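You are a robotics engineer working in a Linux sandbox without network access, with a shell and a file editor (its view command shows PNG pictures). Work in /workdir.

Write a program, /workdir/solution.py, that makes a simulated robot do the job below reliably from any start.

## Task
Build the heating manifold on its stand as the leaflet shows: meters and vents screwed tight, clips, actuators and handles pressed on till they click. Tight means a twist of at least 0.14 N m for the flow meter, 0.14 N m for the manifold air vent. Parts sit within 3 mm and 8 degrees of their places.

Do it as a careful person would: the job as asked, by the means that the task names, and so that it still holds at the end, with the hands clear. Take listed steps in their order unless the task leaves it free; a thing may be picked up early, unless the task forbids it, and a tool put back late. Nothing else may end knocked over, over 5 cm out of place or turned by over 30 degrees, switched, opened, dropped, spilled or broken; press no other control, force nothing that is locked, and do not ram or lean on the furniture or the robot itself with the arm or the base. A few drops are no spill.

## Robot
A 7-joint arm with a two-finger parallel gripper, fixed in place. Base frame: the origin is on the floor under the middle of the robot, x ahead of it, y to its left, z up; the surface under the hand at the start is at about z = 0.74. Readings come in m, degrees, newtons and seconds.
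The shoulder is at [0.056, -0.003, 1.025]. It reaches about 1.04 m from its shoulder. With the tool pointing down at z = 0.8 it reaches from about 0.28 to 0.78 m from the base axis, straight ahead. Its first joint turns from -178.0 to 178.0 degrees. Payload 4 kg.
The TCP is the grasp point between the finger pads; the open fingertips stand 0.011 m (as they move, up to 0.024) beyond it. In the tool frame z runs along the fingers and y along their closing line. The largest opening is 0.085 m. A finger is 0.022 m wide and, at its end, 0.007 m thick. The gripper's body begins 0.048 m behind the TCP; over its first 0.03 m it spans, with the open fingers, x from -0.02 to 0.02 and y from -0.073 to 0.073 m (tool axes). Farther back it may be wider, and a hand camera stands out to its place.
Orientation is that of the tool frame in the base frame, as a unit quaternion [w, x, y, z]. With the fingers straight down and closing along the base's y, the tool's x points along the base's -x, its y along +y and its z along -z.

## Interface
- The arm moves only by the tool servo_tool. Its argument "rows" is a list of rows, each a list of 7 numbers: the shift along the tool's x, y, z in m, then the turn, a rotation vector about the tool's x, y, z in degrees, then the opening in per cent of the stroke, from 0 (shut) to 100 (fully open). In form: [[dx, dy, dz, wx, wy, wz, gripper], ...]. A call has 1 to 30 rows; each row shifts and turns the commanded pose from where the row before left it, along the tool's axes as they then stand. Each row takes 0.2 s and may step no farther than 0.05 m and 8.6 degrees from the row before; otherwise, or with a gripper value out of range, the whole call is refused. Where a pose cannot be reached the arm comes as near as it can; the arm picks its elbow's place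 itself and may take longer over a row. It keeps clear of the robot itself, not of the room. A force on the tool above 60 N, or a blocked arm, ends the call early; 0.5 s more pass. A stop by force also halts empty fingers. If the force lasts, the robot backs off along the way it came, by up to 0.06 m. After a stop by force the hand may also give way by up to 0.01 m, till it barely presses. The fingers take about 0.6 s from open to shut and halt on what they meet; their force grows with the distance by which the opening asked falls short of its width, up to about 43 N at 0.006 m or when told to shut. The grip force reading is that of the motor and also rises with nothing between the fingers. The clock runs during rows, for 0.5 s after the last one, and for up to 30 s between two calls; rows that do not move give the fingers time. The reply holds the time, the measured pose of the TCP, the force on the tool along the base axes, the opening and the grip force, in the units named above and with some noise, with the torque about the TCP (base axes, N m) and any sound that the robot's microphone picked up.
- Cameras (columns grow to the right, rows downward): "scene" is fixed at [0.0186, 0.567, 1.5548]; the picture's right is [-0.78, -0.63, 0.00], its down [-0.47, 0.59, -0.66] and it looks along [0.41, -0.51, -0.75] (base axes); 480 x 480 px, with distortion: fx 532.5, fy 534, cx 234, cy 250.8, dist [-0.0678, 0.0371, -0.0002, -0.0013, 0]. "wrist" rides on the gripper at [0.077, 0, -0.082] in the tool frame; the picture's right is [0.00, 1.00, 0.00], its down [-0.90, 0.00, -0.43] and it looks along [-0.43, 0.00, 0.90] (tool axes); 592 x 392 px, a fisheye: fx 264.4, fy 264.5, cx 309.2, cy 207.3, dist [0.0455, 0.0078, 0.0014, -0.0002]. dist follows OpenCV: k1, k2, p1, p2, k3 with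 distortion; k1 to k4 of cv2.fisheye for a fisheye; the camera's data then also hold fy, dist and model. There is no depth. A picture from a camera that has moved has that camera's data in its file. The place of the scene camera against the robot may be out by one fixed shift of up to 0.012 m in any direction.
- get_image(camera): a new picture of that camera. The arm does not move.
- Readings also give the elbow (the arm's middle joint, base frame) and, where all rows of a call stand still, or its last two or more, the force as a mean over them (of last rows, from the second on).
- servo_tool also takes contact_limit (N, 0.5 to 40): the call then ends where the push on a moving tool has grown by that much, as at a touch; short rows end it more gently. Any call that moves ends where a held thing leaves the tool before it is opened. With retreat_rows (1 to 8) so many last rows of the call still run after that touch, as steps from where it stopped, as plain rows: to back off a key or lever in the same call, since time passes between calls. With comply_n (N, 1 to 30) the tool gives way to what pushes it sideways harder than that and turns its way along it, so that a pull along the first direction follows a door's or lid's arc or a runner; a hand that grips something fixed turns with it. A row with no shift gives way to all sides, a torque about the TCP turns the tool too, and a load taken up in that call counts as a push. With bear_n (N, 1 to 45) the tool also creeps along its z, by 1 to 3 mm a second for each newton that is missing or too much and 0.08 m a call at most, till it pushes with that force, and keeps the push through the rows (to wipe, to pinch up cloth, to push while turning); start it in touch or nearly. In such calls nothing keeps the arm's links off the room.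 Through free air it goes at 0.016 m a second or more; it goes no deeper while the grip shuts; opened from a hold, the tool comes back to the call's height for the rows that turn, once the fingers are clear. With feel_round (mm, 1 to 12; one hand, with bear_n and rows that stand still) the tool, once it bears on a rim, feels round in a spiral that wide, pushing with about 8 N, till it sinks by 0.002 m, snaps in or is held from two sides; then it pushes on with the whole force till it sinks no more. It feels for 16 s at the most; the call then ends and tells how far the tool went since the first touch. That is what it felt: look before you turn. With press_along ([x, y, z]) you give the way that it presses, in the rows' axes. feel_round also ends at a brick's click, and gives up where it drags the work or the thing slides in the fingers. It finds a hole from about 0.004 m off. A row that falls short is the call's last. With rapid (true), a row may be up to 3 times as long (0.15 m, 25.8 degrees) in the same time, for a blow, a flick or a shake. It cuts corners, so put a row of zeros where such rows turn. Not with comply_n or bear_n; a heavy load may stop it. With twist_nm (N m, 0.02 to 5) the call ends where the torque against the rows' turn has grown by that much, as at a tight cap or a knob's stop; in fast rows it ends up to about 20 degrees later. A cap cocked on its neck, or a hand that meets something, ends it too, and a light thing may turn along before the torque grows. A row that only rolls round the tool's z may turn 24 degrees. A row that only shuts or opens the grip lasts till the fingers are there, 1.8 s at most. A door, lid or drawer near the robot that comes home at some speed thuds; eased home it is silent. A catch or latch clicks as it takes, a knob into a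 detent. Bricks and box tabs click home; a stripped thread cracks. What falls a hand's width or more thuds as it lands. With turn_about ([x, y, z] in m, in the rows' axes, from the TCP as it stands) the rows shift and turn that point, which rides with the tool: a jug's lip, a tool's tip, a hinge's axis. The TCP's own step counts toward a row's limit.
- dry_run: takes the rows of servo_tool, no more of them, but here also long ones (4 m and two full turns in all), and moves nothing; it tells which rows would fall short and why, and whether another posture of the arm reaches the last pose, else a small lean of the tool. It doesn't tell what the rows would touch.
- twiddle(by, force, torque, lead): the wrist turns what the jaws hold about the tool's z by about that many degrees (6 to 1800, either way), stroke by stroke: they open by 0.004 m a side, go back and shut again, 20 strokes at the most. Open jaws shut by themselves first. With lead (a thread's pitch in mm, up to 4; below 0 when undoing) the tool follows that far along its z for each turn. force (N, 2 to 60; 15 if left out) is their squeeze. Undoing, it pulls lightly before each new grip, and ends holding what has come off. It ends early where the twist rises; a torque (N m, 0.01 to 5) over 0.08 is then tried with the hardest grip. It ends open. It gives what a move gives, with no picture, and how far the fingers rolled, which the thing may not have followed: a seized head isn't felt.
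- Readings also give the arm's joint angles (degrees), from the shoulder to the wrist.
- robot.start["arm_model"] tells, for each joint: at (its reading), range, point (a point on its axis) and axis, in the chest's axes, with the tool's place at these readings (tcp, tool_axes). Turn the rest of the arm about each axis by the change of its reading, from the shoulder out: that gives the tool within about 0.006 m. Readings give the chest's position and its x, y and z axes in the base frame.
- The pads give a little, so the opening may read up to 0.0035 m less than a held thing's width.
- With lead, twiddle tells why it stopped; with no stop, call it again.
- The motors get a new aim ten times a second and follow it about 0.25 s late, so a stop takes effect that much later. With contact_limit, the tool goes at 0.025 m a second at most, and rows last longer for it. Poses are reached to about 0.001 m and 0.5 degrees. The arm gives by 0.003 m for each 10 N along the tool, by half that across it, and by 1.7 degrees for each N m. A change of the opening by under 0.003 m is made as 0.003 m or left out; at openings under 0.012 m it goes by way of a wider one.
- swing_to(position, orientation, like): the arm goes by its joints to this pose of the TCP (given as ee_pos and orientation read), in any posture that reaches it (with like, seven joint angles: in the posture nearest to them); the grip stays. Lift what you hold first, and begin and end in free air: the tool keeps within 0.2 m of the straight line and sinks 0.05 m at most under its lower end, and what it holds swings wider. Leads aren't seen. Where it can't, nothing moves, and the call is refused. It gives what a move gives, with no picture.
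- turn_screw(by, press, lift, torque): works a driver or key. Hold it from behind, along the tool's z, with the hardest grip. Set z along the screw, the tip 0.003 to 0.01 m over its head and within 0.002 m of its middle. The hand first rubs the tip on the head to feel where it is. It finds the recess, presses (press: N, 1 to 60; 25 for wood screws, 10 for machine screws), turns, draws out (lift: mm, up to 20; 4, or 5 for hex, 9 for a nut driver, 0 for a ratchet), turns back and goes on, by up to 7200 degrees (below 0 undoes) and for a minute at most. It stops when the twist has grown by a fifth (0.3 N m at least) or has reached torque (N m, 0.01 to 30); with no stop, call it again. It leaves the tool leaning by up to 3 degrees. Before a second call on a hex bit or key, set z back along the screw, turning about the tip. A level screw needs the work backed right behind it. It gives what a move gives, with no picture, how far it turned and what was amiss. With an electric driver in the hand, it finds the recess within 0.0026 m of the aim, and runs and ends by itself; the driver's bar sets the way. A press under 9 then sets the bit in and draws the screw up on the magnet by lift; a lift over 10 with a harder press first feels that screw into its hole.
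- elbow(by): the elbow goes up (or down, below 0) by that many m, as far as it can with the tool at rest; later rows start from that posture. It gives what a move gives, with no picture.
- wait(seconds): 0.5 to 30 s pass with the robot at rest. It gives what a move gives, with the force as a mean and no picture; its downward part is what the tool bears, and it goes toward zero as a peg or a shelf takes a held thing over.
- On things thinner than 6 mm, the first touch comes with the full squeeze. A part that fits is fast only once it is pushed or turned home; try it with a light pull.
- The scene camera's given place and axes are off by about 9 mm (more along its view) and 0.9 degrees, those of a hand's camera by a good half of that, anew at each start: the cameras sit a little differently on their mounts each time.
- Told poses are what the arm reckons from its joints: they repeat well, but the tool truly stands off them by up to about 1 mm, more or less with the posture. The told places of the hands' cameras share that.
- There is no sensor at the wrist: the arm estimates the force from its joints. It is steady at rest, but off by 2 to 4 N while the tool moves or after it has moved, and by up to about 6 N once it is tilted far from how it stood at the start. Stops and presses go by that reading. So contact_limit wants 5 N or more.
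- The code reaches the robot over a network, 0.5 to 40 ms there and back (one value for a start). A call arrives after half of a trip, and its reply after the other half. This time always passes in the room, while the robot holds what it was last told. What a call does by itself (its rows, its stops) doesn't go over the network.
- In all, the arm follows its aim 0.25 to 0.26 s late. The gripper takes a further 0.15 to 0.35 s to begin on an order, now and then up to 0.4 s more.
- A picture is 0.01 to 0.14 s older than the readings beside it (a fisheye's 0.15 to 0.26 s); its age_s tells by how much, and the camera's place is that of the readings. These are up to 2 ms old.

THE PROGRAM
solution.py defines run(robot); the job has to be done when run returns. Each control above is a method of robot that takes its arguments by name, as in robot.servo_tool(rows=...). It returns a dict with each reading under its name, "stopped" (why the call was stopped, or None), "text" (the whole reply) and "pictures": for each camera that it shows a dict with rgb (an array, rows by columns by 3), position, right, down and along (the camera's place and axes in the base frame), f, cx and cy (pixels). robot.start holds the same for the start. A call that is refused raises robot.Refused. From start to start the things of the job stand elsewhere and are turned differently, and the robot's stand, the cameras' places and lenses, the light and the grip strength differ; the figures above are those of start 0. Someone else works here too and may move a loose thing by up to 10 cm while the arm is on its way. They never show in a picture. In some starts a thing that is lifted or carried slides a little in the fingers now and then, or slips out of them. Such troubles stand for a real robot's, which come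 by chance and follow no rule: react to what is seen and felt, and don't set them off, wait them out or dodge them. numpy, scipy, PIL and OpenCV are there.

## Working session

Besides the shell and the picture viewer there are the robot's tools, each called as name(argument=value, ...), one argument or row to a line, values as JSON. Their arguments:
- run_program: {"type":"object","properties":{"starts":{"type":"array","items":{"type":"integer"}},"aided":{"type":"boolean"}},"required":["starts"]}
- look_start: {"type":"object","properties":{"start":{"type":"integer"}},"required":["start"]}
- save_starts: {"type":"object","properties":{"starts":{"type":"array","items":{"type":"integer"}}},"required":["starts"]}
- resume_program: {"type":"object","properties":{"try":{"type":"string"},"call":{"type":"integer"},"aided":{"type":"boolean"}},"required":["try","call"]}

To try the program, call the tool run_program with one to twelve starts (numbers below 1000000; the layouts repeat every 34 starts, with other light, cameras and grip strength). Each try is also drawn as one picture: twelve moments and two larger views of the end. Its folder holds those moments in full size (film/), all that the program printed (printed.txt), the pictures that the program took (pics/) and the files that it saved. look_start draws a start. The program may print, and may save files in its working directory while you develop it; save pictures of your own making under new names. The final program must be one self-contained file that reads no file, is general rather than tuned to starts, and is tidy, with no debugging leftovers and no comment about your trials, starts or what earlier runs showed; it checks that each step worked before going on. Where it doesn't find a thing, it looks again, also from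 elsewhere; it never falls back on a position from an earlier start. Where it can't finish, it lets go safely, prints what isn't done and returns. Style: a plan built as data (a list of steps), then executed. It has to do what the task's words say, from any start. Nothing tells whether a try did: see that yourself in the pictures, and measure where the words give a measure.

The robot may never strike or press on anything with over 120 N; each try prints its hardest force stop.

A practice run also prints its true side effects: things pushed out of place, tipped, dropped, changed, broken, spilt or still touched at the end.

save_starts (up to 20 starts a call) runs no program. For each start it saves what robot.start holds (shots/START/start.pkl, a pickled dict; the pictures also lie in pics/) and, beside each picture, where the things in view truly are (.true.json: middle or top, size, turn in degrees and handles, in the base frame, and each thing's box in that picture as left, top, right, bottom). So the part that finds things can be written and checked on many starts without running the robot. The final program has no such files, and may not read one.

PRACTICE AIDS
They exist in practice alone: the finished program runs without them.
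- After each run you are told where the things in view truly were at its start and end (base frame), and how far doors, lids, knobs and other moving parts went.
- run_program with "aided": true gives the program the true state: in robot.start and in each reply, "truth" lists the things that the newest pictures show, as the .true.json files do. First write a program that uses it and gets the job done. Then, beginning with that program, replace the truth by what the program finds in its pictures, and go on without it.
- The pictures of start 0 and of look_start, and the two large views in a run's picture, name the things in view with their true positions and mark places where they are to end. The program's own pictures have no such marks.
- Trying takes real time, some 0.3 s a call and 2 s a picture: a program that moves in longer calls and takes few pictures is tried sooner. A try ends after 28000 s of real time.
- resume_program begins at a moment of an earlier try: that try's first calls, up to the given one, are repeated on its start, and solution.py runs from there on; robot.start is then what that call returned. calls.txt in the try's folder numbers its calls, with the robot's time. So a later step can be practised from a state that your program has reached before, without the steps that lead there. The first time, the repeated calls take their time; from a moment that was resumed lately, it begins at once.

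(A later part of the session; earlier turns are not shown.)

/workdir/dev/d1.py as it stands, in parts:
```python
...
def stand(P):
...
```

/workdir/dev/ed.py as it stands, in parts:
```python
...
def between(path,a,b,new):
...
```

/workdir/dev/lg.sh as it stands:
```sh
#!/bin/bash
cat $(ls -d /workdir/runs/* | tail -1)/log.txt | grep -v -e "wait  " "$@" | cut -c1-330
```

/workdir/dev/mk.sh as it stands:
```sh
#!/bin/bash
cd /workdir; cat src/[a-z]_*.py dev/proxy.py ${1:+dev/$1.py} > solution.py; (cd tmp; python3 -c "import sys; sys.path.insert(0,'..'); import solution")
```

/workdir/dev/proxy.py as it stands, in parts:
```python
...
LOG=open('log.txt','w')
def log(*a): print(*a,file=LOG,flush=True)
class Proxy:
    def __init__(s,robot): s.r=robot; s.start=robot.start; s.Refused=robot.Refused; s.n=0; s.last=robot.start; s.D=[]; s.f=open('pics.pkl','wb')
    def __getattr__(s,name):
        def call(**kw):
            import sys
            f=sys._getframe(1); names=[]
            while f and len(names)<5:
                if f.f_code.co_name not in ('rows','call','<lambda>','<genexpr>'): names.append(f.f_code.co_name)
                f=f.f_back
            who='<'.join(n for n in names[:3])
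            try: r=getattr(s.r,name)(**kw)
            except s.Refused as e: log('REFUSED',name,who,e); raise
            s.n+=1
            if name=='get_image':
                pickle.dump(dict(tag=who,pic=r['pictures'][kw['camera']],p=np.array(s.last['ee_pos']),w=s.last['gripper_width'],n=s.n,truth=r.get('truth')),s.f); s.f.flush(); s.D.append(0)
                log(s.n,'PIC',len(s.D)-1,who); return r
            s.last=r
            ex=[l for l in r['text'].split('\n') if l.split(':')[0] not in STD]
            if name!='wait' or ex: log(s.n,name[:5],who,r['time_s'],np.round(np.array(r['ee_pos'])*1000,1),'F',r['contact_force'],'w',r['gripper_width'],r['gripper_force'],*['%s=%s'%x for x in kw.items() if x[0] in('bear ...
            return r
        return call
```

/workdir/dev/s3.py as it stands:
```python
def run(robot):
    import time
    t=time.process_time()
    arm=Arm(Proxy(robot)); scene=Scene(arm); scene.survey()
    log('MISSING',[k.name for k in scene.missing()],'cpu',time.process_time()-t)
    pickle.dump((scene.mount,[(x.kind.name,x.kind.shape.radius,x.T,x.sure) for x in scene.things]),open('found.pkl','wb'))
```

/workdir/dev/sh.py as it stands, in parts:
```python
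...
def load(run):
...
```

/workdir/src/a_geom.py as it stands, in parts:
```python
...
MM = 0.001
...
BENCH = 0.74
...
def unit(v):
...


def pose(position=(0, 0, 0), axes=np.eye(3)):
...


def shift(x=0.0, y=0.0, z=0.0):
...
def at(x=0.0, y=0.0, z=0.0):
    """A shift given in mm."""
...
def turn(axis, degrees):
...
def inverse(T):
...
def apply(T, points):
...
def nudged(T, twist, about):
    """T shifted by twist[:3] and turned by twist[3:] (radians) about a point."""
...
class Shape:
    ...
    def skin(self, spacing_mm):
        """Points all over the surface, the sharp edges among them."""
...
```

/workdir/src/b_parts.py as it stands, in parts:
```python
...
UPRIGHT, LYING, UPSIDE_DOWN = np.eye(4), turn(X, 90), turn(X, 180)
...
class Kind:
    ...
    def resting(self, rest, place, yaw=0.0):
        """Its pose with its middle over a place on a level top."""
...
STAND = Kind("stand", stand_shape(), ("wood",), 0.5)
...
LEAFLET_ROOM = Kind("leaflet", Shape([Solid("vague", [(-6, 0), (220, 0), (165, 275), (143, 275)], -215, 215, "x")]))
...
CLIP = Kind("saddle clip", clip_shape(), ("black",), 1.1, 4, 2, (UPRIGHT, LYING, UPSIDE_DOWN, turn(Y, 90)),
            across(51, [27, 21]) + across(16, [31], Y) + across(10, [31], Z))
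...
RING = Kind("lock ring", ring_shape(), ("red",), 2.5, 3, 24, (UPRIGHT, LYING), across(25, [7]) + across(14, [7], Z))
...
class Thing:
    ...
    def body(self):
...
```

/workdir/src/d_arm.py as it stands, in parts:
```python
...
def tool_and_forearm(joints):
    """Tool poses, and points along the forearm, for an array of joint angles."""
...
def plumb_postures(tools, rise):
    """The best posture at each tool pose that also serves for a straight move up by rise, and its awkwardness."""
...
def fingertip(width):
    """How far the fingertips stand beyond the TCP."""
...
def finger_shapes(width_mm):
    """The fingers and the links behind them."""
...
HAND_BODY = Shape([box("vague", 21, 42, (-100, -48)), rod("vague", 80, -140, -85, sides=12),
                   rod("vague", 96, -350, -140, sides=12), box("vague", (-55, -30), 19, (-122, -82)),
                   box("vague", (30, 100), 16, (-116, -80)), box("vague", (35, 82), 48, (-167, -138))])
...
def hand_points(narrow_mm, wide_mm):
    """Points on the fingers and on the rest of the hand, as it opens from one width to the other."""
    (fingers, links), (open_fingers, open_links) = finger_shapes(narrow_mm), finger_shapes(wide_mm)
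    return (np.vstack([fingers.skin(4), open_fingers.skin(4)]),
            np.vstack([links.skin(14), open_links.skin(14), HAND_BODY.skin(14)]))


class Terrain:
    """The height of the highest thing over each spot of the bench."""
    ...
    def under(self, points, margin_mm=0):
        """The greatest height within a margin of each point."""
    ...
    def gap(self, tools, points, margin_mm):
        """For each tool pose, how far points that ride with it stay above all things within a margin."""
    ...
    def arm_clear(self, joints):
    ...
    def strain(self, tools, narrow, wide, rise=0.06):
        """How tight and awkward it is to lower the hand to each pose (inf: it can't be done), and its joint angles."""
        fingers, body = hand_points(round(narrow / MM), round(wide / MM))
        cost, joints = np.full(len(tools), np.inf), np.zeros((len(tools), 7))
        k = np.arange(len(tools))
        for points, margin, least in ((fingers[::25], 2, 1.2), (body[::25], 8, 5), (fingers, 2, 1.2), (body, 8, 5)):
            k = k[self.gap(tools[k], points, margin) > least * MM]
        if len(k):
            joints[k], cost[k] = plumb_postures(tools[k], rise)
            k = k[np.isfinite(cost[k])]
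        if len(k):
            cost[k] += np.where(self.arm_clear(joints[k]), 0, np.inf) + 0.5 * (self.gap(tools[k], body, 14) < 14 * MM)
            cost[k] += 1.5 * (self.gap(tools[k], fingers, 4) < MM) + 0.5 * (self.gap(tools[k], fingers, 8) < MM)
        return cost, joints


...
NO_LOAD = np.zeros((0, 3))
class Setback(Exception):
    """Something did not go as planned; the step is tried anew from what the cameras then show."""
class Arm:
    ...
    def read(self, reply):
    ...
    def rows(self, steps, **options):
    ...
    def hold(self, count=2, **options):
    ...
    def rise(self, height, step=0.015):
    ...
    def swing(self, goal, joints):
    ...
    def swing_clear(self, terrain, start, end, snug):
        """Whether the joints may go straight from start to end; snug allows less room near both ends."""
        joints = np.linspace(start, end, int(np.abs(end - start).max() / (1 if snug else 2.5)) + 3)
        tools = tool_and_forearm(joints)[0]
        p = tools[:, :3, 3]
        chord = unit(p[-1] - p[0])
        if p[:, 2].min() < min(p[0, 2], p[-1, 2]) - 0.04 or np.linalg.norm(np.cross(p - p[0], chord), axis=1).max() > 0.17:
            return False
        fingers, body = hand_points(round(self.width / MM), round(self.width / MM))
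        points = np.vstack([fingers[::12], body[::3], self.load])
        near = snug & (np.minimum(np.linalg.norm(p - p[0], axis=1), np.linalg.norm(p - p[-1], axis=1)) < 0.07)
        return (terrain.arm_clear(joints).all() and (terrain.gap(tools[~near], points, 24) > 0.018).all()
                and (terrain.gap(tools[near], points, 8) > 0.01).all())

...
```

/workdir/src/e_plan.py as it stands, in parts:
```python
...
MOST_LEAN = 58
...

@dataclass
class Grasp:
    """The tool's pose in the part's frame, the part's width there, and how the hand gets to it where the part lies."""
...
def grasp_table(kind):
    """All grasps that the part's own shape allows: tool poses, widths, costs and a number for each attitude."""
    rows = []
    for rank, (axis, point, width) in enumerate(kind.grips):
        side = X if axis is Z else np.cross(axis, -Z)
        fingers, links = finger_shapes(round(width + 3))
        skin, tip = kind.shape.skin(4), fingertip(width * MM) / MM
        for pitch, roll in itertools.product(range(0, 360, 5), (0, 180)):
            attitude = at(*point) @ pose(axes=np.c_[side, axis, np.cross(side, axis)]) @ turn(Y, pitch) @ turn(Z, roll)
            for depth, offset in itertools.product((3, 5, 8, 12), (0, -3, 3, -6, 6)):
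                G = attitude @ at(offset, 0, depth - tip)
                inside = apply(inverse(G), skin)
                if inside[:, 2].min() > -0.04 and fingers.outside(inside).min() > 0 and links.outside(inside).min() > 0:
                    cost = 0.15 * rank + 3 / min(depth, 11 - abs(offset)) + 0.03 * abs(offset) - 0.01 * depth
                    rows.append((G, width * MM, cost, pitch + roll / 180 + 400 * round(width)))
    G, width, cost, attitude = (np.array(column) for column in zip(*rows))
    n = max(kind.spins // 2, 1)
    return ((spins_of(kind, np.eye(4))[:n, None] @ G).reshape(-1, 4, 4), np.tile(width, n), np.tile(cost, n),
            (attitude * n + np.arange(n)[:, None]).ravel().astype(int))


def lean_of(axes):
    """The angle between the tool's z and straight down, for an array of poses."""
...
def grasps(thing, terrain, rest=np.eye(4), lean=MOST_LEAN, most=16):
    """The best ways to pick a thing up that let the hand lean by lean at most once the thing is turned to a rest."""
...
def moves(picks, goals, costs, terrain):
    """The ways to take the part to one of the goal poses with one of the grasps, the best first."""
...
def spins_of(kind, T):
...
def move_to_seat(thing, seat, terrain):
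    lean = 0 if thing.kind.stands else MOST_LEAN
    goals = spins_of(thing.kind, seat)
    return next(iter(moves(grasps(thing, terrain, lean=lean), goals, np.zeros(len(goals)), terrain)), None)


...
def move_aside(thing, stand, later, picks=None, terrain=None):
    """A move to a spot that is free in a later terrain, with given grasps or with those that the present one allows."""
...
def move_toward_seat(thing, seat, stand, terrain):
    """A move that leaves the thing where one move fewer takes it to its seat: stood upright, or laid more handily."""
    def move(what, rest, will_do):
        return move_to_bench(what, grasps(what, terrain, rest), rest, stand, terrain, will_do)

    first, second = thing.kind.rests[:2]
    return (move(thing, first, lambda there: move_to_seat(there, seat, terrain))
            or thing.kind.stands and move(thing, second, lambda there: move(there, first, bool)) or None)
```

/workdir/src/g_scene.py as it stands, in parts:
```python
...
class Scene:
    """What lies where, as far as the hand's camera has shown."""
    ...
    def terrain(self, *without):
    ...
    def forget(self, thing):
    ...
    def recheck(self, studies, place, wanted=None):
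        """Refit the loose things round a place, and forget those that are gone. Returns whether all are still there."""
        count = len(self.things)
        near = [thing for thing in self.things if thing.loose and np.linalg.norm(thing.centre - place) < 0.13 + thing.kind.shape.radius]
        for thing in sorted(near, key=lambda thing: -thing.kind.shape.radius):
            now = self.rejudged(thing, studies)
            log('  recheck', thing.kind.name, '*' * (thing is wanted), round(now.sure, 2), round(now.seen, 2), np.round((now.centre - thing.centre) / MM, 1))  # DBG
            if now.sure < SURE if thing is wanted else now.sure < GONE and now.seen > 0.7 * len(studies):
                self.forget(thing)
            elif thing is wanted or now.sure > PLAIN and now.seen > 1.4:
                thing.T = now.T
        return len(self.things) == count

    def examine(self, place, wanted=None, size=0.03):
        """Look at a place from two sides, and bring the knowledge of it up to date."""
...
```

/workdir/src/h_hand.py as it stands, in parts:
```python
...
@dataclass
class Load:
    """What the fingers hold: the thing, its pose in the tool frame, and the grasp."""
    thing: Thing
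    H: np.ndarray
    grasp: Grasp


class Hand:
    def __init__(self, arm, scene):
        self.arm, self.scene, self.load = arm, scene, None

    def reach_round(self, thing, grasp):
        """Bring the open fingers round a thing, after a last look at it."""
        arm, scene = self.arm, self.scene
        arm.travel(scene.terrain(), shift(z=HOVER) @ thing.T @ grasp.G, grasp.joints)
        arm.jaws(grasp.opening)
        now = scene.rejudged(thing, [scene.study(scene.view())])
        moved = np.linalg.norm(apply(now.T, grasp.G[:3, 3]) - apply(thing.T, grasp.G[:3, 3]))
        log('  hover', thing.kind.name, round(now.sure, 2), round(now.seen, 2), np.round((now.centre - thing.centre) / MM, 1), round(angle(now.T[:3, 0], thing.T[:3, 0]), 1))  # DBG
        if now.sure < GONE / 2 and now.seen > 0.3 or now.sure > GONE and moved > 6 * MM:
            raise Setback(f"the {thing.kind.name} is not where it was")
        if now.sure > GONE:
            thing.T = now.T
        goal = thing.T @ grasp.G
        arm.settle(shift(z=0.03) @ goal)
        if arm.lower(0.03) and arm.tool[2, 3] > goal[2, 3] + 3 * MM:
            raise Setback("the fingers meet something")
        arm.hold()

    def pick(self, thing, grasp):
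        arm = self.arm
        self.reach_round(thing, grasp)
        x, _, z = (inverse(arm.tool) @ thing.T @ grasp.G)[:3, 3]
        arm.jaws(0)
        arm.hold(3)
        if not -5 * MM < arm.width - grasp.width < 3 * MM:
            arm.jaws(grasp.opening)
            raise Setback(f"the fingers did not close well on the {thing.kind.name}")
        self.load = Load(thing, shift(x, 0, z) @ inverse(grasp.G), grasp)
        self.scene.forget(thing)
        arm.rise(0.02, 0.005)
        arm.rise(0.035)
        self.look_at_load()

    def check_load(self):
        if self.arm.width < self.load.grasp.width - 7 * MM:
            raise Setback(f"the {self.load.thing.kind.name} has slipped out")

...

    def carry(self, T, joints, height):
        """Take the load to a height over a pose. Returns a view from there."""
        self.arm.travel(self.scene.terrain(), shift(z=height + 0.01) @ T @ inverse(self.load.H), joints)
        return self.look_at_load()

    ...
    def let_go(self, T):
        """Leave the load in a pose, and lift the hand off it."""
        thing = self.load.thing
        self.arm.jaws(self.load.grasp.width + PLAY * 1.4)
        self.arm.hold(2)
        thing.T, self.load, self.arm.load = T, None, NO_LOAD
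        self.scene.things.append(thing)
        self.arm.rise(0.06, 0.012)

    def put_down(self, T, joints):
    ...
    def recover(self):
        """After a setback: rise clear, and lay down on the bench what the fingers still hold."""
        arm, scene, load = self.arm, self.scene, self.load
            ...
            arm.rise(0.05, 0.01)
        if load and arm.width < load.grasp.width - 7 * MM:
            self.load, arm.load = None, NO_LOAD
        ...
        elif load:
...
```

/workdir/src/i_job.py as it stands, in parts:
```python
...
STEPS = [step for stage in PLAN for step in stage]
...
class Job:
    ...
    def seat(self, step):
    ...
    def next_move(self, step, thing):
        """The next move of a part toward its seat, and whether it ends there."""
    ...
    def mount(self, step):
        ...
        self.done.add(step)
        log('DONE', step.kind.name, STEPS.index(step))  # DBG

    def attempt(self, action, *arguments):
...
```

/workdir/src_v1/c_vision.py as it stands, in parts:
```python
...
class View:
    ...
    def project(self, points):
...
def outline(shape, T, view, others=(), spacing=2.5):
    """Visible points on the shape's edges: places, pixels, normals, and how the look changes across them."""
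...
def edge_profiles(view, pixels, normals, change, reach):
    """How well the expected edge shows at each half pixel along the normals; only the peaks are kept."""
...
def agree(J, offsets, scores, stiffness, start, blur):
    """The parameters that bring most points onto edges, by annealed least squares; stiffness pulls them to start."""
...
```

View /workdir/tmp/m.png

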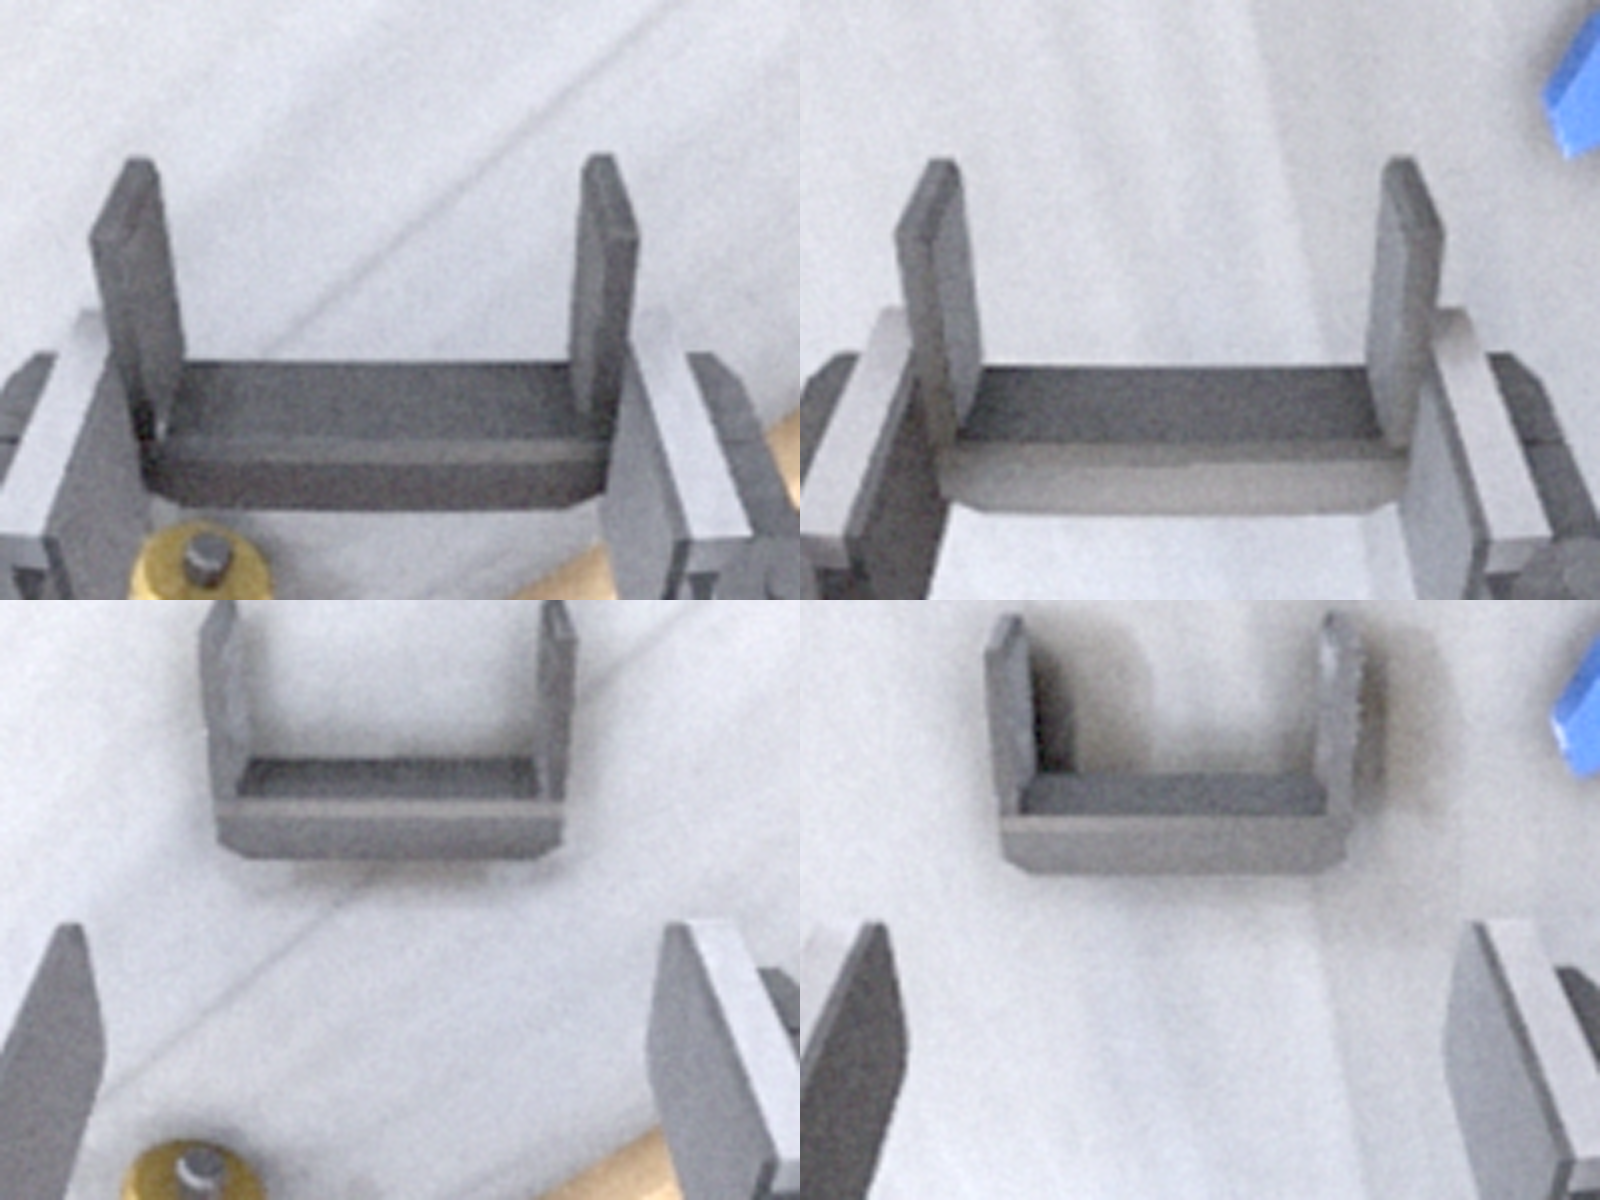

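```bash
cd /workdir && python3 - <<'EOF'
from dev.ed import *
sub('d_arm.py','np.vstack([links.skin(14), open_links.skin(14), HAND_BODY.skin(14)]))','np.vstack([links.skin(12), open_links.skin(6), HAND_BODY.skin(14)]))')
sub('d_arm.py','(body[::25], 8, 5), (fingers, 2, 1.2), (body, 8, 5))','(body[::25], 4, 4), (fingers, 2, 1.2), (body, 4, 4))')
sub('d_arm.py','''            cost[k] += np.where(self.arm_clear(joints[k]), 0, np.inf) + 0.5 * (self.gap(tools[k], body, 14) < 14 * MM)
''','''            cost[k] += np.where(self.arm_clear(joints[k]), 0, np.inf)
            cost[k] += 1.5 * (self.gap(tools[k], body[::3], 8) < 6 * MM) + 0.5 * (self.gap(tools[k], body[::3], 14) < 14 * MM)
''')
sub('d_arm.py','points = np.vstack([fingers[::12], body[::3], self.load])','points = np.vstack([fingers[::12], body[::5], self.load])')
sub('g_scene.py','body[::3]','body[::5]')
between('e_plan.py','    first, second = thing.kind.rests[:2]',None,'''    first, second = thing.kind.rests[:2]
    if thing.kind.stands and not move(thing, first, bool):
        return move(thing, second, lambda there: move(there, first, bool))
    return move(thing, first, lambda there: move_to_seat(there, seat, terrain))
''')
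between('h_hand.py','@dataclass\nclass Load:','class Hand:','''class Load:
    """What the fingers hold. Where its edges showed as it was gripped tells later how far it has slid."""

    def __init__(self, thing, grasp, H, view):
        self.thing, self.width, self.gripped, self.H = thing, grasp.width, H, H
        fingers = [(shape, view.tool) for shape in finger_shapes(round(view.width / MM))]
        points, pixels, normals, change, _ = outline(thing.kind.shape, view.tool @ H, view, fingers, 1.5)
        offsets, scores = edge_profiles(view, pixels, normals, change, 2.5)
        plain = scores[:, 0] > 0.3
        self.points, self.normals, self.change = apply(inverse(view.tool @ H), points[plain]), normals[plain], change[plain]
        self.bias = normals[plain] * offsets[plain, :1]

    def traced(self, view, H, reaches):
        """The pose in the tool frame, near H, in which the edges show again, and the share of them that do."""
        axes, pads = view.tool[:3, :3], Z * fingertip(self.width) * 0.7
        stiffness, gone = 1 / np.array([MM, MM, np.radians(2)]) ** 2, np.zeros(3)
        for reach in reaches:
            points = apply(view.tool @ H, self.points)
            pixels = view.project(points)
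            gain = np.stack([((view.project(points + e * 1e-4) - pixels) * self.normals).sum(1) / 1e-4 for e in axes.T], 1)
            J = np.c_[gain[:, 0], gain[:, 2], np.cross(apply(H, self.points) - pads, gain)[:, 1]]
            profiles = edge_profiles(view, pixels + self.bias, self.normals, self.change, reach)
            x, support = agree(J, *profiles, stiffness, -gone, reach / 2)
            H, gone = nudged(H, np.array([x[0], 0, x[1], 0, x[2], 0]), pads), gone + x
        return H, float(support.mean())

    def follow(self, view):
        """Bring the pose up to date."""
        H, support = self.traced(view, self.H, (10, 5, 3))
        kind = self.thing.kind  # DBG
        log('  inhand', kind.name, len(self.points), round(support, 2), np.round((apply(H, kind.shape.centre) - apply(self.H, kind.shape.centre)) / MM, 1), np.round(Rotation.from_matrix((H @ inverse(self.H))[:3, :3]).as_rotvec(degrees=True)[1], 1), 'w', view.width)  # DBG
        if support > 0.3 and np.abs(apply(H, self.points) - apply(self.H, self.points)).max() > 1.2 * MM:
            self.H = H
        keep('inhand', kind.name, self.gripped, self.H, self.width)  # DBG


''')
between('h_hand.py','        self.load = Load(thing, shift','    def carry(','''        self.load = Load(thing, grasp, shift(x, 0, z) @ inverse(grasp.G), self.scene.view())
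        keep('grip', thing.kind.name, self.load.H, self.scene.mount)  # DBG
        arm.load = apply(self.load.H, thing.kind.shape.skin(10))
        self.scene.forget(thing)
        arm.rise(0.02, 0.005)
        arm.rise(0.035)
        self.check_load()

    def slipped(self):
        return self.arm.width < self.load.width - 7 * MM

    def check_load(self):
        if self.slipped():
            raise Setback(f"the {self.load.thing.kind.name} has slipped out")

    def look_at_load(self):
        """See how the load sits between the fingers now. Returns the view."""
        view = self.scene.view()
        self.check_load()
        self.load.follow(view)
        self.arm.load = apply(self.load.H, self.load.thing.kind.shape.skin(10))
        return view

''')
s=open('src/h_hand.py').read().replace('load.grasp.width','load.width').replace('        arm.hold(3)\n        if not -5','        arm.hold(2)\n        if not -5')
open('src/h_hand.py','w').write(s)
between('h_hand.py','        if load and arm.width <',None,'''        if load and self.slipped():
            self.load, arm.load = None, NO_LOAD
            scene.examine(np.r_[arm.tool[:2, 3], BENCH], size=0.1)
        elif load:
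            self.look_at_load()
            held = [Grasp(inverse(load.H), load.width, 0, joints=arm.joints)]
            moves_by_drop = (move_aside(load.thing, at(z=drop) @ scene.stand.T, scene.terrain(), held) for drop in (0, 3, 7, 15))
            move = next(filter(None, moves_by_drop), None)
            if move is None:
                raise Setback(f"no place to lay the {load.thing.kind.name} down")
            self.put_down(move.T, move.joints)
''')
s=open('dev/proxy.py').read()
s=s.replace("class Proxy:","KEEP=open('keep.pkl','wb'); NPIC=[0]\ndef keep(*a): pickle.dump((NPIC[0]-1,)+a,KEEP); KEEP.flush()\nclass Proxy:").replace("s.D.append(0)","s.D.append(0); NPIC[0]+=1")
open('dev/proxy.py','w').write(s)
sub('g_scene.py','''            log('  recheck',''','''            keep('recheck', thing.kind.name, now.T, now.sure, now.seen, thing is wanted, self.mount)  # DBG
            log('  recheck',''')
sub('i_job.py',"        log('DONE', step.kind.name, STEPS.index(step))  # DBG","        log('DONE', step.kind.name, STEPS.index(step))  # DBG\n        keep('scene', [(x.kind.name, x.kind.shape.radius, x.T, x.loose) for x in self.scene.things], self.scene.mount, sorted(STEPS.index(s) for s in self.done))  # DBG")
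EOF
cat > dev/lib.py <<'EOF'
import sys,pickle,glob,time,json; sys.path.insert(0,'/workdir')
def log(*a): print(*a)
def keep(*a): pass
for f in sorted(glob.glob('/workdir/src/*.py')): exec(compile(open(f).read(),f,'exec'))
from dev.tools import sheet
np.set_printoptions(precision=2,suppress=True,linewidth=170)
EOF
cat > dev/p1.py <<'EOF'
from dev.off import *
S=pose((.5243,-.04916,.74))@turn(Z,-89.94)
job=Job.__new__(Job); job.scene=sc=Scene(None); sc.unknown=[]; sc.stand=Thing(STAND,S,loose=False); sc.things=[sc.stand,Thing(LEAFLET_ROOM,S@at(0,205),loose=False)]
for step in STEPS:
    k=step.kind; rest=k.rests[0] if k.rests[0] is not UPRIGHT or step.on is STAND or k is RING else k.rests[1]
    th=Thing(k,k.resting(rest,(.4,.35,.74),30)); sc.things.append(th); out=''
    for i in range(4):
        t=time.time(); m,last=job.next_move(step,th)
        if m is None: out+=' NONE'; break
        out+=' [%s cost %.1f lean %d %d w %d t %.1f]'%(last,m.cost,lean_of(th.T@m.grasp.G),lean_of(m.T@m.grasp.G),m.grasp.width*1000,time.time()-t); th.T=m.T
        if last: break
    th.T=job.seat(step); th.loose=False
    print(k.name,out)
EOF
export OMP_NUM_THREADS=1 OPENBLAS_NUM_THREADS=1; python3 -m dev.p1; dev/mk.sh
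```

```text
return bar  [True cost 0.4 lean 0 0 w 32 t 3.4]
flow bar  [True cost 0.4 lean 0 0 w 32 t 3.3]
saddle clip  NONE
saddle clip  NONE
saddle clip  [False cost 2.5 lean 44 45 w 51 t 0.5] [True cost 2.3 lean 0 0 w 51 t 0.0]
saddle clip  [False cost 2.5 lean 44 45 w 51 t 0.5] [True cost 2.4 lean 0 0 w 51 t 0.0]
blue handle  [False cost 2.6 lean 49 40 w 50 t 0.8] [True cost 0.4 lean 0 0 w 50 t 0.0]
red handle  [False cost 2.6 lean 49 40 w 50 t 0.8] [True cost 0.4 lean 0 0 w 50 t 0.0]
flow meter  [True cost 2.2 lean 46 50 w 14 t 1.5]
flow meter  [True cost 2.3 lean 46 50 w 14 t 0.2]
flow meter  [True cost 2.3 lean 46 50 w 14 t 0.2]
lock ring  [True cost 3.2 lean 0 0 w 25 t 0.7]
lock ring  [True cost 3.2 lean 0 0 w 25 t 0.2]
lock ring  [True cost 3.2 lean 0 0 w 25 t 0.2]
air vent  [True cost 1.7 lean 34 55 w 28 t 1.9]
air vent  [True cost 1.8 lean 34 55 w 28 t 0.2]
actuator  [False cost 1.6 lean 44 45 w 40 t 3.6] [True cost 0.3 lean 0 0 w 40 t 0.2]
actuator  [False cost 1.6 lean 44 45 w 40 t 1.1] [True cost 0.8 lean 0 0 w 40 t 0.2]
actuator  [False cost 1.6 lean 44 45 w 40 t 1.2] [True cost 0.8 lean 0 0 w 40 t 0.2]
```

```bash
cd /workdir && cat > dev/p2.py <<'EOF'
from dev.off import *
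S=pose((.5243,-.04916,.74))@turn(Z,-89.94)
job=Job.__new__(Job); job.scene=sc=Scene(None); sc.unknown=[]; sc.stand=Thing(STAND,S,loose=False); sc.things=[sc.stand]
for step in STEPS[:2]: sc.things.append(Thing(step.kind,job.seat(step),loose=False))
te=sc.terrain(); seat=job.seat(STEPS[2]); G,w,c,a=grasp_table(CLIP)
k=np.nonzero((lean_of(G)<1)&(w>.04))[0]; f,b=hand_points(51,59)
for i in k[np.abs(G[k,0,3]*0+G[k,1,3])<1e-6]:
    T=(seat@G[i])[None]; P=apply(T[0],b); j=(P[:,2]-te.under(P,4)).argmin()
    print(G[i][:3,3]*1000,round(c[i],2),te.gap(T,f,2)*1000,te.gap(T,b,4)*1000,te.gap(T,b,2)*1000,apply(inverse(S),P[j])*1000,b[j]*1000)
EOF
python3 -m dev.p2
```

```text
[ 0.    0.   43.75] 0.97 [28.5] [7.64] [18.54] [-79.64  21.24 149.04] [ -8.36  66.24 -49.29]
[ 0.    0.   41.75] 0.55 [26.5] [5.64] [16.54] [-79.64  21.24 147.04] [ -8.36  66.24 -49.29]
[ 0.    0.   38.75] 0.3 [23.5] [2.64] [13.54] [-79.64  21.24 144.04] [ -8.36  66.24 -49.29]
[ 0.    0.   34.75] 0.15 [19.5] [-1.36] [9.54] [-79.64  21.24 140.04] [ -8.36  66.24 -49.29]
[ 0.    0.   43.75] 0.97 [28.5] [7.64] [18.54] [-96.36  21.24 149.04] [ -8.36 -66.24 -49.29]
[ 0.    0.   41.75] 0.55 [26.5] [5.64] [16.54] [-96.36  21.24 147.04] [ -8.36 -66.24 -49.29]
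[ 0.    0.   38.75] 0.3 [23.5] [2.64] [13.54] [-96.36  21.24 144.04] [ -8.36 -66.24 -49.29]
[ 0.    0.   34.75] 0.15 [19.5] [-1.36] [9.54] [-96.36  21.24 140.04] [ -8.36 -66.24 -49.29]
[ 0.    0.   37.75] 1.12 [22.5] [1.64] [12.54] [-79.64  21.24 143.04] [ -8.36  66.24 -49.29]
[ 0.    0.   35.75] 0.7 [20.5] [-0.36] [10.54] [-79.64  21.24 141.04] [ -8.36  66.24 -49.29]
[ 0.    0.   32.75] 0.44 [17.5] [-3.36] [7.54] [-79.64  21.24 138.04] [ -8.36  66.24 -49.29]
[ 0.    0.   28.75] 0.3 [13.5] [-7.36] [3.54] [-79.64  21.24 134.04] [ -8.36  66.24 -49.29]
[ 0.    0.   37.75] 1.12 [22.5] [1.64] [12.54] [-96.36  21.24 143.04] [ -8.36 -66.24 -49.29]
[ 0.    0.   35.75] 0.7 [20.5] [-0.36] [10.54] [-96.36  21.24 141.04] [ -8.36 -66.24 -49.29]
[ 0.    0.   32.75] 0.44 [17.5] [-3.36] [7.54] [-96.36  21.24 138.04] [ -8.36 -66.24 -49.29]
[ 0.    0.   28.75] 0.3 [13.5] [-7.36] [3.54] [-96.36  21.24 134.04] [ -8.36 -66.24 -49.29]
```

```bash
cd /workdir && python3 - <<'EOF'
from dev.ed import *
sub('e_plan.py','''                    rows.append((G, width * MM, cost, pitch + roll / 180 + 400 * round(width)))''','''                    rows.append((G, width * MM, cost, hash((pitch, roll, width, pitch == 0 and point[2] - depth)) % 10 ** 12))''')
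sub('e_plan.py','a number for each attitude."""','a number shared by those much alike."""')
sub('e_plan.py','''    lean = 0 if thing.kind.stands else MOST_LEAN
    goals = spins_of(thing.kind, seat)
    return next(iter(moves(grasps(thing, terrain, lean=lean), goals,''','''    picks = grasps(thing, terrain, lean=0, most=40) if thing.kind.stands else grasps(thing, terrain)
    goals = spins_of(thing.kind, seat)
    return next(iter(moves(picks, goals,''')
EOF
export OMP_NUM_THREADS=1 OPENBLAS_NUM_THREADS=1; python3 -m dev.p1 | head -4; dev/mk.sh
```

```text
return bar  [True cost 0.4 lean 0 0 w 32 t 4.6]
flow bar  [True cost 0.4 lean 0 0 w 32 t 4.5]
saddle clip  [False cost 2.5 lean 44 45 w 51 t 2.4] [True cost 3.2 lean 0 0 w 51 t 0.0]
saddle clip  [False cost 2.5 lean 44 45 w 51 t 0.6] [True cost 3.2 lean 0 0 w 51 t 0.0]
```

run_program(
  starts=[3],
)

```text
start 3: the program ran to its end; ended at 635 s after 348 calls; force stops 0; side effects: mf clip2 is still touched; picture: runs/025_start3/film.png
truly, at the start (base frame, m): flow bar middle [0.335, 0.142, 0.782], turned -90.0 degrees; return bar middle [0.335, -0.238, 0.782], turned -90.0 degrees; red lock ring middle [0.535, 0.243, 0.747], turned -87.0 degrees; red lock ring middle [0.395, 0.444, 0.747], turned -52.0 degrees; red lock ring middle [0.273, 0.042, 0.747], turned -9.0 degrees; saddle clip middle [0.348, 0.358, 0.748], turned -46.0 degrees; saddle clip middle [0.553, 0.4, 0.748], turned -95.0 degrees; saddle clip middle [0.466, -0.422, 0.748], turned -103.0 degrees; saddle clip middle [0.258, -0.172, 0.748], turned -162.0 degrees; flow meter middle [0.66, 0.13, 0.751], turned -3.0 degrees; valve actuator middle [0.62, -0.363, 0.76], turned -2.0 degrees; flow meter middle [0.675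, 0.062, 0.751], turned -81.0 degrees; valve actuator middle [0.688, 0.001, 0.76], turned -82.0 degrees; flow meter middle [0.489, 0.149, 0.751], turned 124.0 degrees; valve actuator middle [0.586, -0.248, 0.76], turned 1.0 degrees; manifold air vent middle [0.723, 0.214, 0.754], turned 65.0 degrees
truly, at the end (base frame, m): flow bar middle [0.57, -0.044, 0.857], turned -90.0 degrees; return bar middle [0.48, -0.043, 0.802], turned -90.0 degrees; red lock ring middle [0.535, 0.243, 0.747], turned -87.0 degrees; red lock ring middle [0.395, 0.444, 0.747], turned -52.0 degrees; red lock ring middle [0.273, 0.042, 0.747], turned -9.0 degrees; saddle clip middle [0.348, 0.358, 0.748], turned -46.0 degrees; saddle clip middle [0.552, 0.401, 0.803], turned 176.0 degrees; saddle clip middle [0.48, -0.138, 0.814], turned 89.0 degrees; saddle clip middle [0.258, -0.172, 0.748], turned -162.0 degrees; flow meter middle [0.66, 0.13, 0.751], turned -3.0 degrees; valve actuator middle [0.62, -0.363, 0.76], turned -2.0 degrees; flow meter middle [0.675, 0.062, 0.751], turned -81.0 degrees; valve actuator middle [0.688, 0.001, 0.76], turned -82.0 degrees; flow meter middle [0.489, 0.149, 0.751], turned 124.0 degrees; valve actuator middle [0.586, -0.248, 0.76], turned 1.0 degrees; red butterfly handle middle [0.445, -0.331, 0.748], turned -60.0 degrees
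Setback: the saddle clip is not where it was
Setback: it found no way there; nothing moved
Given up: it found no way there; nothing moved
Not done: ['saddle clip', 'saddle clip', 'saddle clip', 'blue handle', 'red handle', 'flow meter', 'flow meter', 'flow meter', 'lock ring', 'lock ring', 'lock ring', 'air vent', 'air vent', 'actuator', 'actuator', 'actuator']
```

```bash
cd /workdir && dev/lg.sh -e " swing " -e " servo " -e FIND -e "PIC" -e "recheck [^*]*$" -e " room " -e " twidd " | cut -c1-200
```

```text
STAND [1.16]
CALIB 0.57 [-2.9  3.2  5.5] [524.3 -49.2 740. ] -89.84
LEAF [(1.36, array([  0., 219.]))]
  recheck red handle * 1.25 2.23 [0.1 0.1 0.2]
ASIDE red handle [ 405. -251.  750.] [ 454. -324.  748.]
  hover red handle 1.1 0.98 [ 0.6  0.5 -0. ] 0.3
  inhand red handle 167 0.83 [-0.8  0.   0.8] 0.6 w 0.0499
  set red handle [ 0.4 -0.   2.1] [-1.5 -0.1 -0.8] 
  recheck return bar * 1.89 2.11 [ 0.5  0.3 -1.7]
MOVE return bar True cost 0.4 lean 0 0 w 0.032 [ 336. -237.  783.] [479. -49. 807.]
  hover return bar 2.07 0.75 [0.2 0.  0. ] 0.1
  inhand return bar 894 0.68 [0. 0. 0.] 0.1 w 0.032
  refit stand 0.49 [-0.   0.3  0. ] -0.38
  set return bar [ 0.2  0.3 -0.9] [-0.6 -0.8 -3.7] 
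  onseat return bar 1.57 0.76 [ 0.7 -0.1  0.6]
DONE return bar 0
  recheck flow bar * 1.13 1.73 [-0.8 -0.2 -0.9]
MOVE flow bar True cost 0.8 lean 0 0 w 0.032 [334. 142. 784.] [569. -49. 862.]
  hover flow bar 1.14 0.64 [-0.3  0.6 -0. ] 0.0
  inhand flow bar 894 0.66 [-0. -0.  0.] -0.1 w 0.032
  refit stand 0.45 [ 0.2 -0.4 -0. ] -0.06
  set flow bar [ 0.6 -0.1  0.6] [-2.   1.4 -5. ] 
  onseat flow bar 0.95 0.67 [0.3 0.5 0.3]
DONE flow bar 1
CALIB 0.4 [-2.7  3.   6.3] [(array([-0.3, -0.4,  0. ]), 0.34), (array([-0.2,  0.2, -0. ]), -0.1), (array([ 0., -0.,  0.]), 0.15)]
  recheck saddle clip * 0.88 1.53 [-0.1  0.1 -1.4]
  recheck saddle clip * 0.68 1.59 [-0.2  0.1  0.5]
ASIDE saddle clip [347. 358. 748.] [364. 351. 740.]
  hover saddle clip 0.0 0.59 [-0.5 -0.3  0. ] 0.0
SETBACK the saddle clip is not where it was
  recheck saddle clip * 0.91 1.5 [ 0.2 -0.4 -1.3]
MOVE saddle clip False cost 2.1 lean 32 55 w 0.051000000000000004 [ 466. -421.  748.] [ 405. -409.  740.]
  hover saddle clip 0.48 0.88 [ 0.1 -0.6 -0. ] 0.5
  inhand saddle clip 225 0.64 [-0.7  0.   0.8] -0.5 w 0.0513
  set saddle clip [ 0.6 -0.   1.2] [-0.6 -1.   0. ] 
MOVE saddle clip True cost 3.2 lean 0 0 w 0.051000000000000004 [ 405. -409.  758.] [ 479. -137.  796.]
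  hover saddle clip 0.24 0.86 [ 0.6  0.7 -0. ] 0.2
  inhand saddle clip 232 0.57 [-0.1  0.   0.1] 0.2 w 0.0508
  refit return bar 0.58 [ 0.3 -0.1 -0. ] -0.07
  set saddle clip [ 0.9 -0.1  1.3] [-1.5 -1.   1.7] 
  press saddle clip [-0.1 -0.3 -1.3] [-3.9 -0.6 15.3] heard: snap
  onseat saddle clip 0.19 0.84 [ 0.2 -0.7 -0.9]
DONE saddle clip 3
  recheck saddle clip * 0.58 1.58 [ 0.6  0.1 -1.1]
MOVE saddle clip False cost 2.8 lean 34 55 w 0.051000000000000004 [552. 401. 748.] [564. 391. 740.]
  hover saddle clip 0.39 0.88 [-0.2  0.  -0. ] 0.8
REFUSED swing_to swing<travel<carry it found no way there; nothing moved
SETBACK it found no way there; nothing moved
  inhand saddle clip 240 0.83 [-0.   0.  -0.1] -0.1 w 0.0513
REFUSED swing_to swing<travel<carry it found no way there; nothing moved
  inhand saddle clip 240 0.83 [-0.1  0.  -0. ] -0.1 w 0.0513
REFUSED swing_to swing<travel<carry it found no way there; nothing moved
  inhand saddle clip 240 0.83 [-0.1  0.  -0. ] -0.2 w 0.0513
REFUSED swing_to swing<travel<carry it found no way there; nothing moved
```

```bash
cd /workdir && R=runs/025_start3; ls $R; ls -la --time-style=full-iso $R | head -12; tail -22 $R/calls.txt | cut -c1-260; dev/lg.sh | tail -32 | cut -c1-170 | head -22; python3 dev/sh.py 58 59 60 61 62 63 64 65 66 67 70 71
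```

```text
calls.txt
film
film.png
keep.pkl
log.txt
pics
pics.pkl
printed.txt
solution.py
total 53936
drwxr-xr-x  4 agent agent     4096 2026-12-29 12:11:38.512429668 +0000 .
drwxr-xr-x 33 agent agent     4096 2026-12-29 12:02:06.100402303 +0000 ..
-rw-r--r--  1 agent agent     7060 1970-01-01 00:00:00.000000000 +0000 calls.txt
drwxr-xr-x  2 agent agent     4096 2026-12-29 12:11:38.392429662 +0000 film
-rw-r--r--  1 agent agent  1362069 1970-01-01 00:00:00.000000000 +0000 film.png
-rw-r--r--  1 agent agent    33129 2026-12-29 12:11:18.124428693 +0000 keep.pkl
-rw-r--r--  1 agent agent    26019 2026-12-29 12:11:18.375868516 +0000 log.txt
drwxr-xr-x  2 agent agent     4096 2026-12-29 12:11:18.105482763 +0000 pics
-rw-r--r--  1 agent agent 53664320 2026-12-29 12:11:18.116428693 +0000 pics.pkl
-rw-r--r--  1 agent agent      364 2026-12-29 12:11:18.375868516 +0000 printed.txt
-rw-r--r--  1 agent agent    95225 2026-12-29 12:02:06.106110461 +0000 solution.py
323 602.9 s swing_to
324 603.9 s wait
325 603.9 s get_image
326 616.9 s swing_to
327 618.4 s servo_tool
328 619.4 s wait
329 619.4 s get_image
330 620.9 s servo_tool
331 623.8 s servo_tool
332 624.7 s servo_tool
333 626.5 s servo_tool
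334 627.4 s servo_tool
335 628.4 s wait
336 628.4 s get_image
337 630.1 s servo_tool
338 631.4 s servo_tool
339 632.5 s wait
340 632.5 s get_image
341 633.5 s wait
342 633.5 s get_image
343 634.6 s wait
344 634.6 s get_image
320 servo move<travel<look_at 599.1 [570.7 335.6 839.8] F [-0.7, -1.2, 2.4] w 0.0 32.0
322 PIC 70 view<look_at<look_round
323 swing swing<travel<look_at 602.9 [545.8 391.4 862.2] F [-0.5, -0.4, 0.2] w 0.0 32.6
325 PIC 71 view<look_at<look_round
  recheck holder  0.29 0.15 [ 0.3 -1.4  0. ]
  recheck holder  0.83 2.62 [-0.3  0.3  0. ]
  recheck saddle clip * 0.58 1.58 [ 0.6  0.1 -1.1]
  FIND saddle clip 1 [(0.04, 350, 356, 749), (0.0, 401, 248, 752)]
MOVE saddle clip False cost 2.8 lean 34 55 w 0.051000000000000004 [552. 401. 748.] [564. 391. 740.]
326 swing swing<travel<reach_round 616.9 [550.1 388.3 813.8] F [-1.8, -2.9, 2.4] w 0.0 32.1
327 servo hold<jaws<reach_round 618.4 [550.3 388.2 813.9] F [-1.8, -3.0, 2.3] w 0.0633 0.1
329 PIC 72 view<reach_round<pick
  hover saddle clip 0.39 0.88 [-0.2  0.  -0. ] 0.8
330 servo move<settle<reach_round 620.9 [550.4 388.5 793.3] F [-1.6, -2.3, 3.0] w 0.0633 0.0
331 servo move<lower<reach_round 623.8 [551.  388.8 763.5] F [-2.9, -2.2, 2.3] w 0.0633 0.0
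332 servo hold<reach_round<pick 624.7 [551.1 388.8 763.9] F [-3.1, -1.9, 2.2] w 0.0633 0.1
333 servo hold<jaws<pick 626.5 [551.1 388.9 763.6] F [-2.3, -2.2, 2.7] w 0.0513 39.9
334 servo hold<pick<shift_thing 627.4 [551.1 388.9 763.6] F [-2.3, -2.1, 2.4] w 0.0513 39.4
336 PIC 73 view<pick<shift_thing
337 servo move<rise<pick 630.1 [550.7 389.7 784.4] F [-1.6, -3.7, 2.9] w 0.0513 40.0
338 servo move<rise<pick 631.4 [550.6 389.5 818.5] F [-0.7, -4.6, 0.7] w 0.0513 39.1
REFUSED swing_to swing<travel<carry it found no way there; nothing moved
```

View /workdir/tmp/m.png

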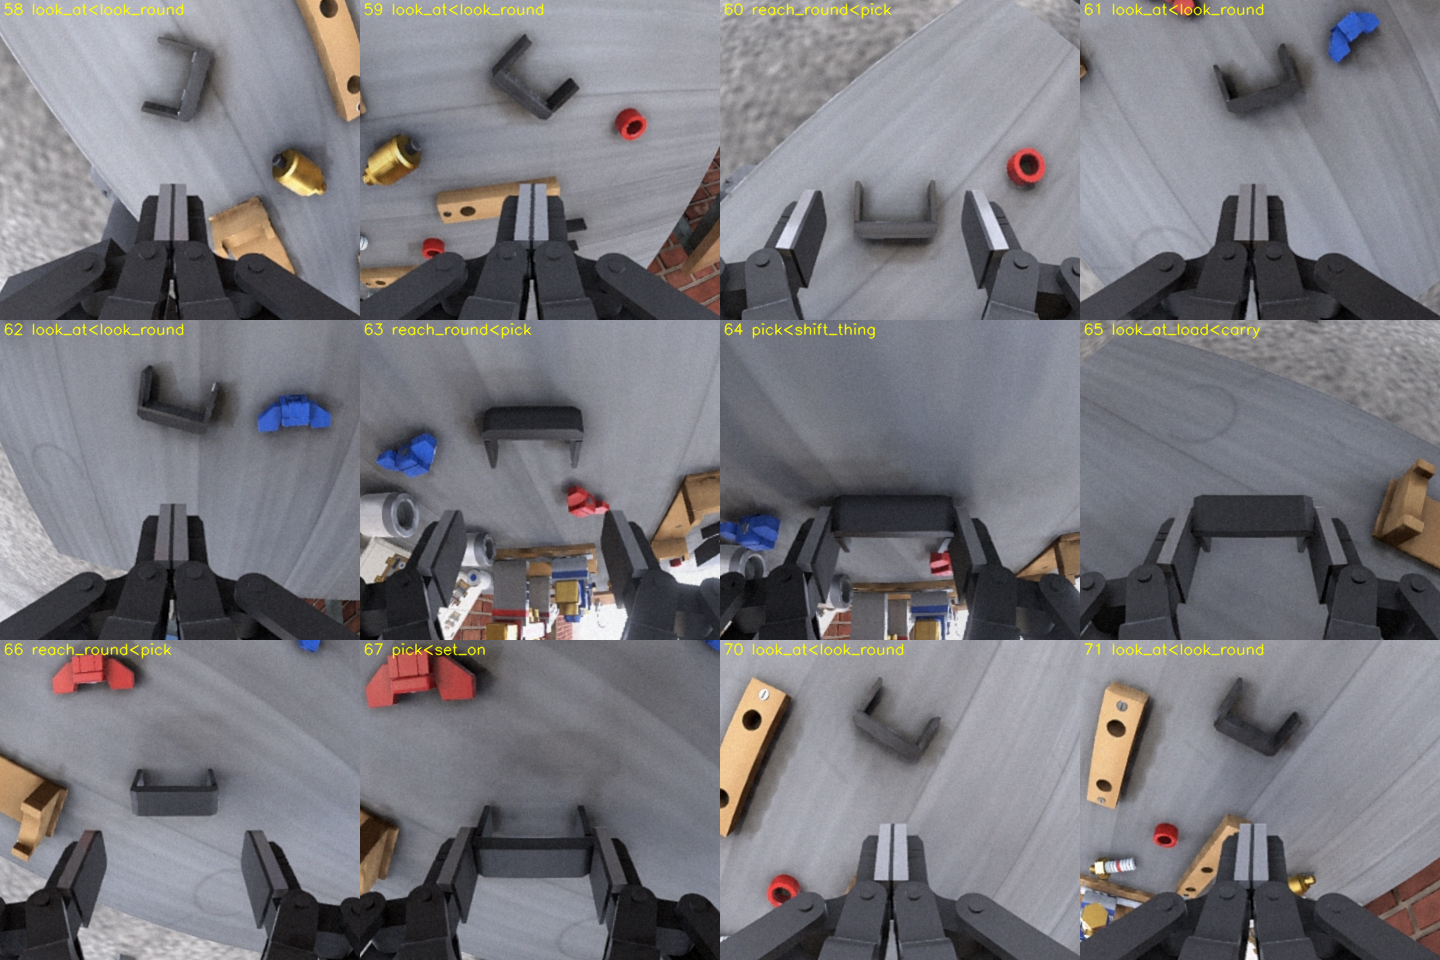

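```bash
cd /workdir && python3 - <<'EOF'
s=open('dev/proxy.py').read()
s=s.replace("log('REFUSED',name,who,e); raise","log('REFUSED',name,who,e,s.last['joint angles'],s.last['ee_pos'],{k:np.round(v,3).tolist() for k,v in kw.items() if k!='rows'}); raise")
s=s.replace("'w',r['gripper_width']","*(['q',np.int32(np.round(r['joint angles'])).tolist()] if name=='swing_to' else []),'w',r['gripper_width']")
s=s.replace("def log(*a): print(*a,file=LOG,flush=True)","import time\nT0=time.time()\ndef log(*a): print(*a,*(['wall %d cpu %d'%(time.time()-T0,time.process_time())] if a[0] in('DONE','LEAF','CALIB') else []),file=LOG,flush=True)")
open('dev/proxy.py','w').write(s)
EOF
cat > dev/s4.py <<'EOF'
def run(robot):
    robot=Proxy(robot); a=Arm(robot); a.opening=0; log(a.joints,np.round(a.tool,3))
    G=inverse(CLIP.resting(LYING,(.5517,.4006,.74),-4.2))@shift(z=-.055)@a.tool
    te=Terrain([]); out=[]
    for yaw in range(0,360,30):
        T=at(z=35)@CLIP.resting(UPRIGHT,(.564,.391,.74),yaw)@G
        q,c=plumb_postures(T[None],.06)
        if np.isfinite(c[0]): out.append((c[0]+np.abs(q[0]-a.joints).sum()/600,yaw,T,q[0]))
    q0,T0=a.joints,a.tool
    for c,yaw,T,q in sorted(out,key=lambda x:x[0])[:6]:
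        P=tool_and_forearm(np.linspace(q0,q,30))[0][:,:3,3]
        log(round(c,1),yaw,np.round(q),'clear',a.swing_clear(te,q0,q,False),a.swing_clear(te,q0,q,True),'sink',round(min(P[0,2],P[-1,2])-P[:,2].min(),3),'dev',round(np.linalg.norm(P-np.linspace(P[0],P[-1],30),axis=1).max(),3),round(np.linalg.norm(np.cross(P-P[0],unit(P[-1]-P[0])),axis=1).max(),3))
        if a.swing_clear(te,q0,q,True):
            try: a.swing(T,q); a.swing(T0,q0)
            except Setback: pass
EOF
dev/mk.sh s4
```

```text
(no output)
```

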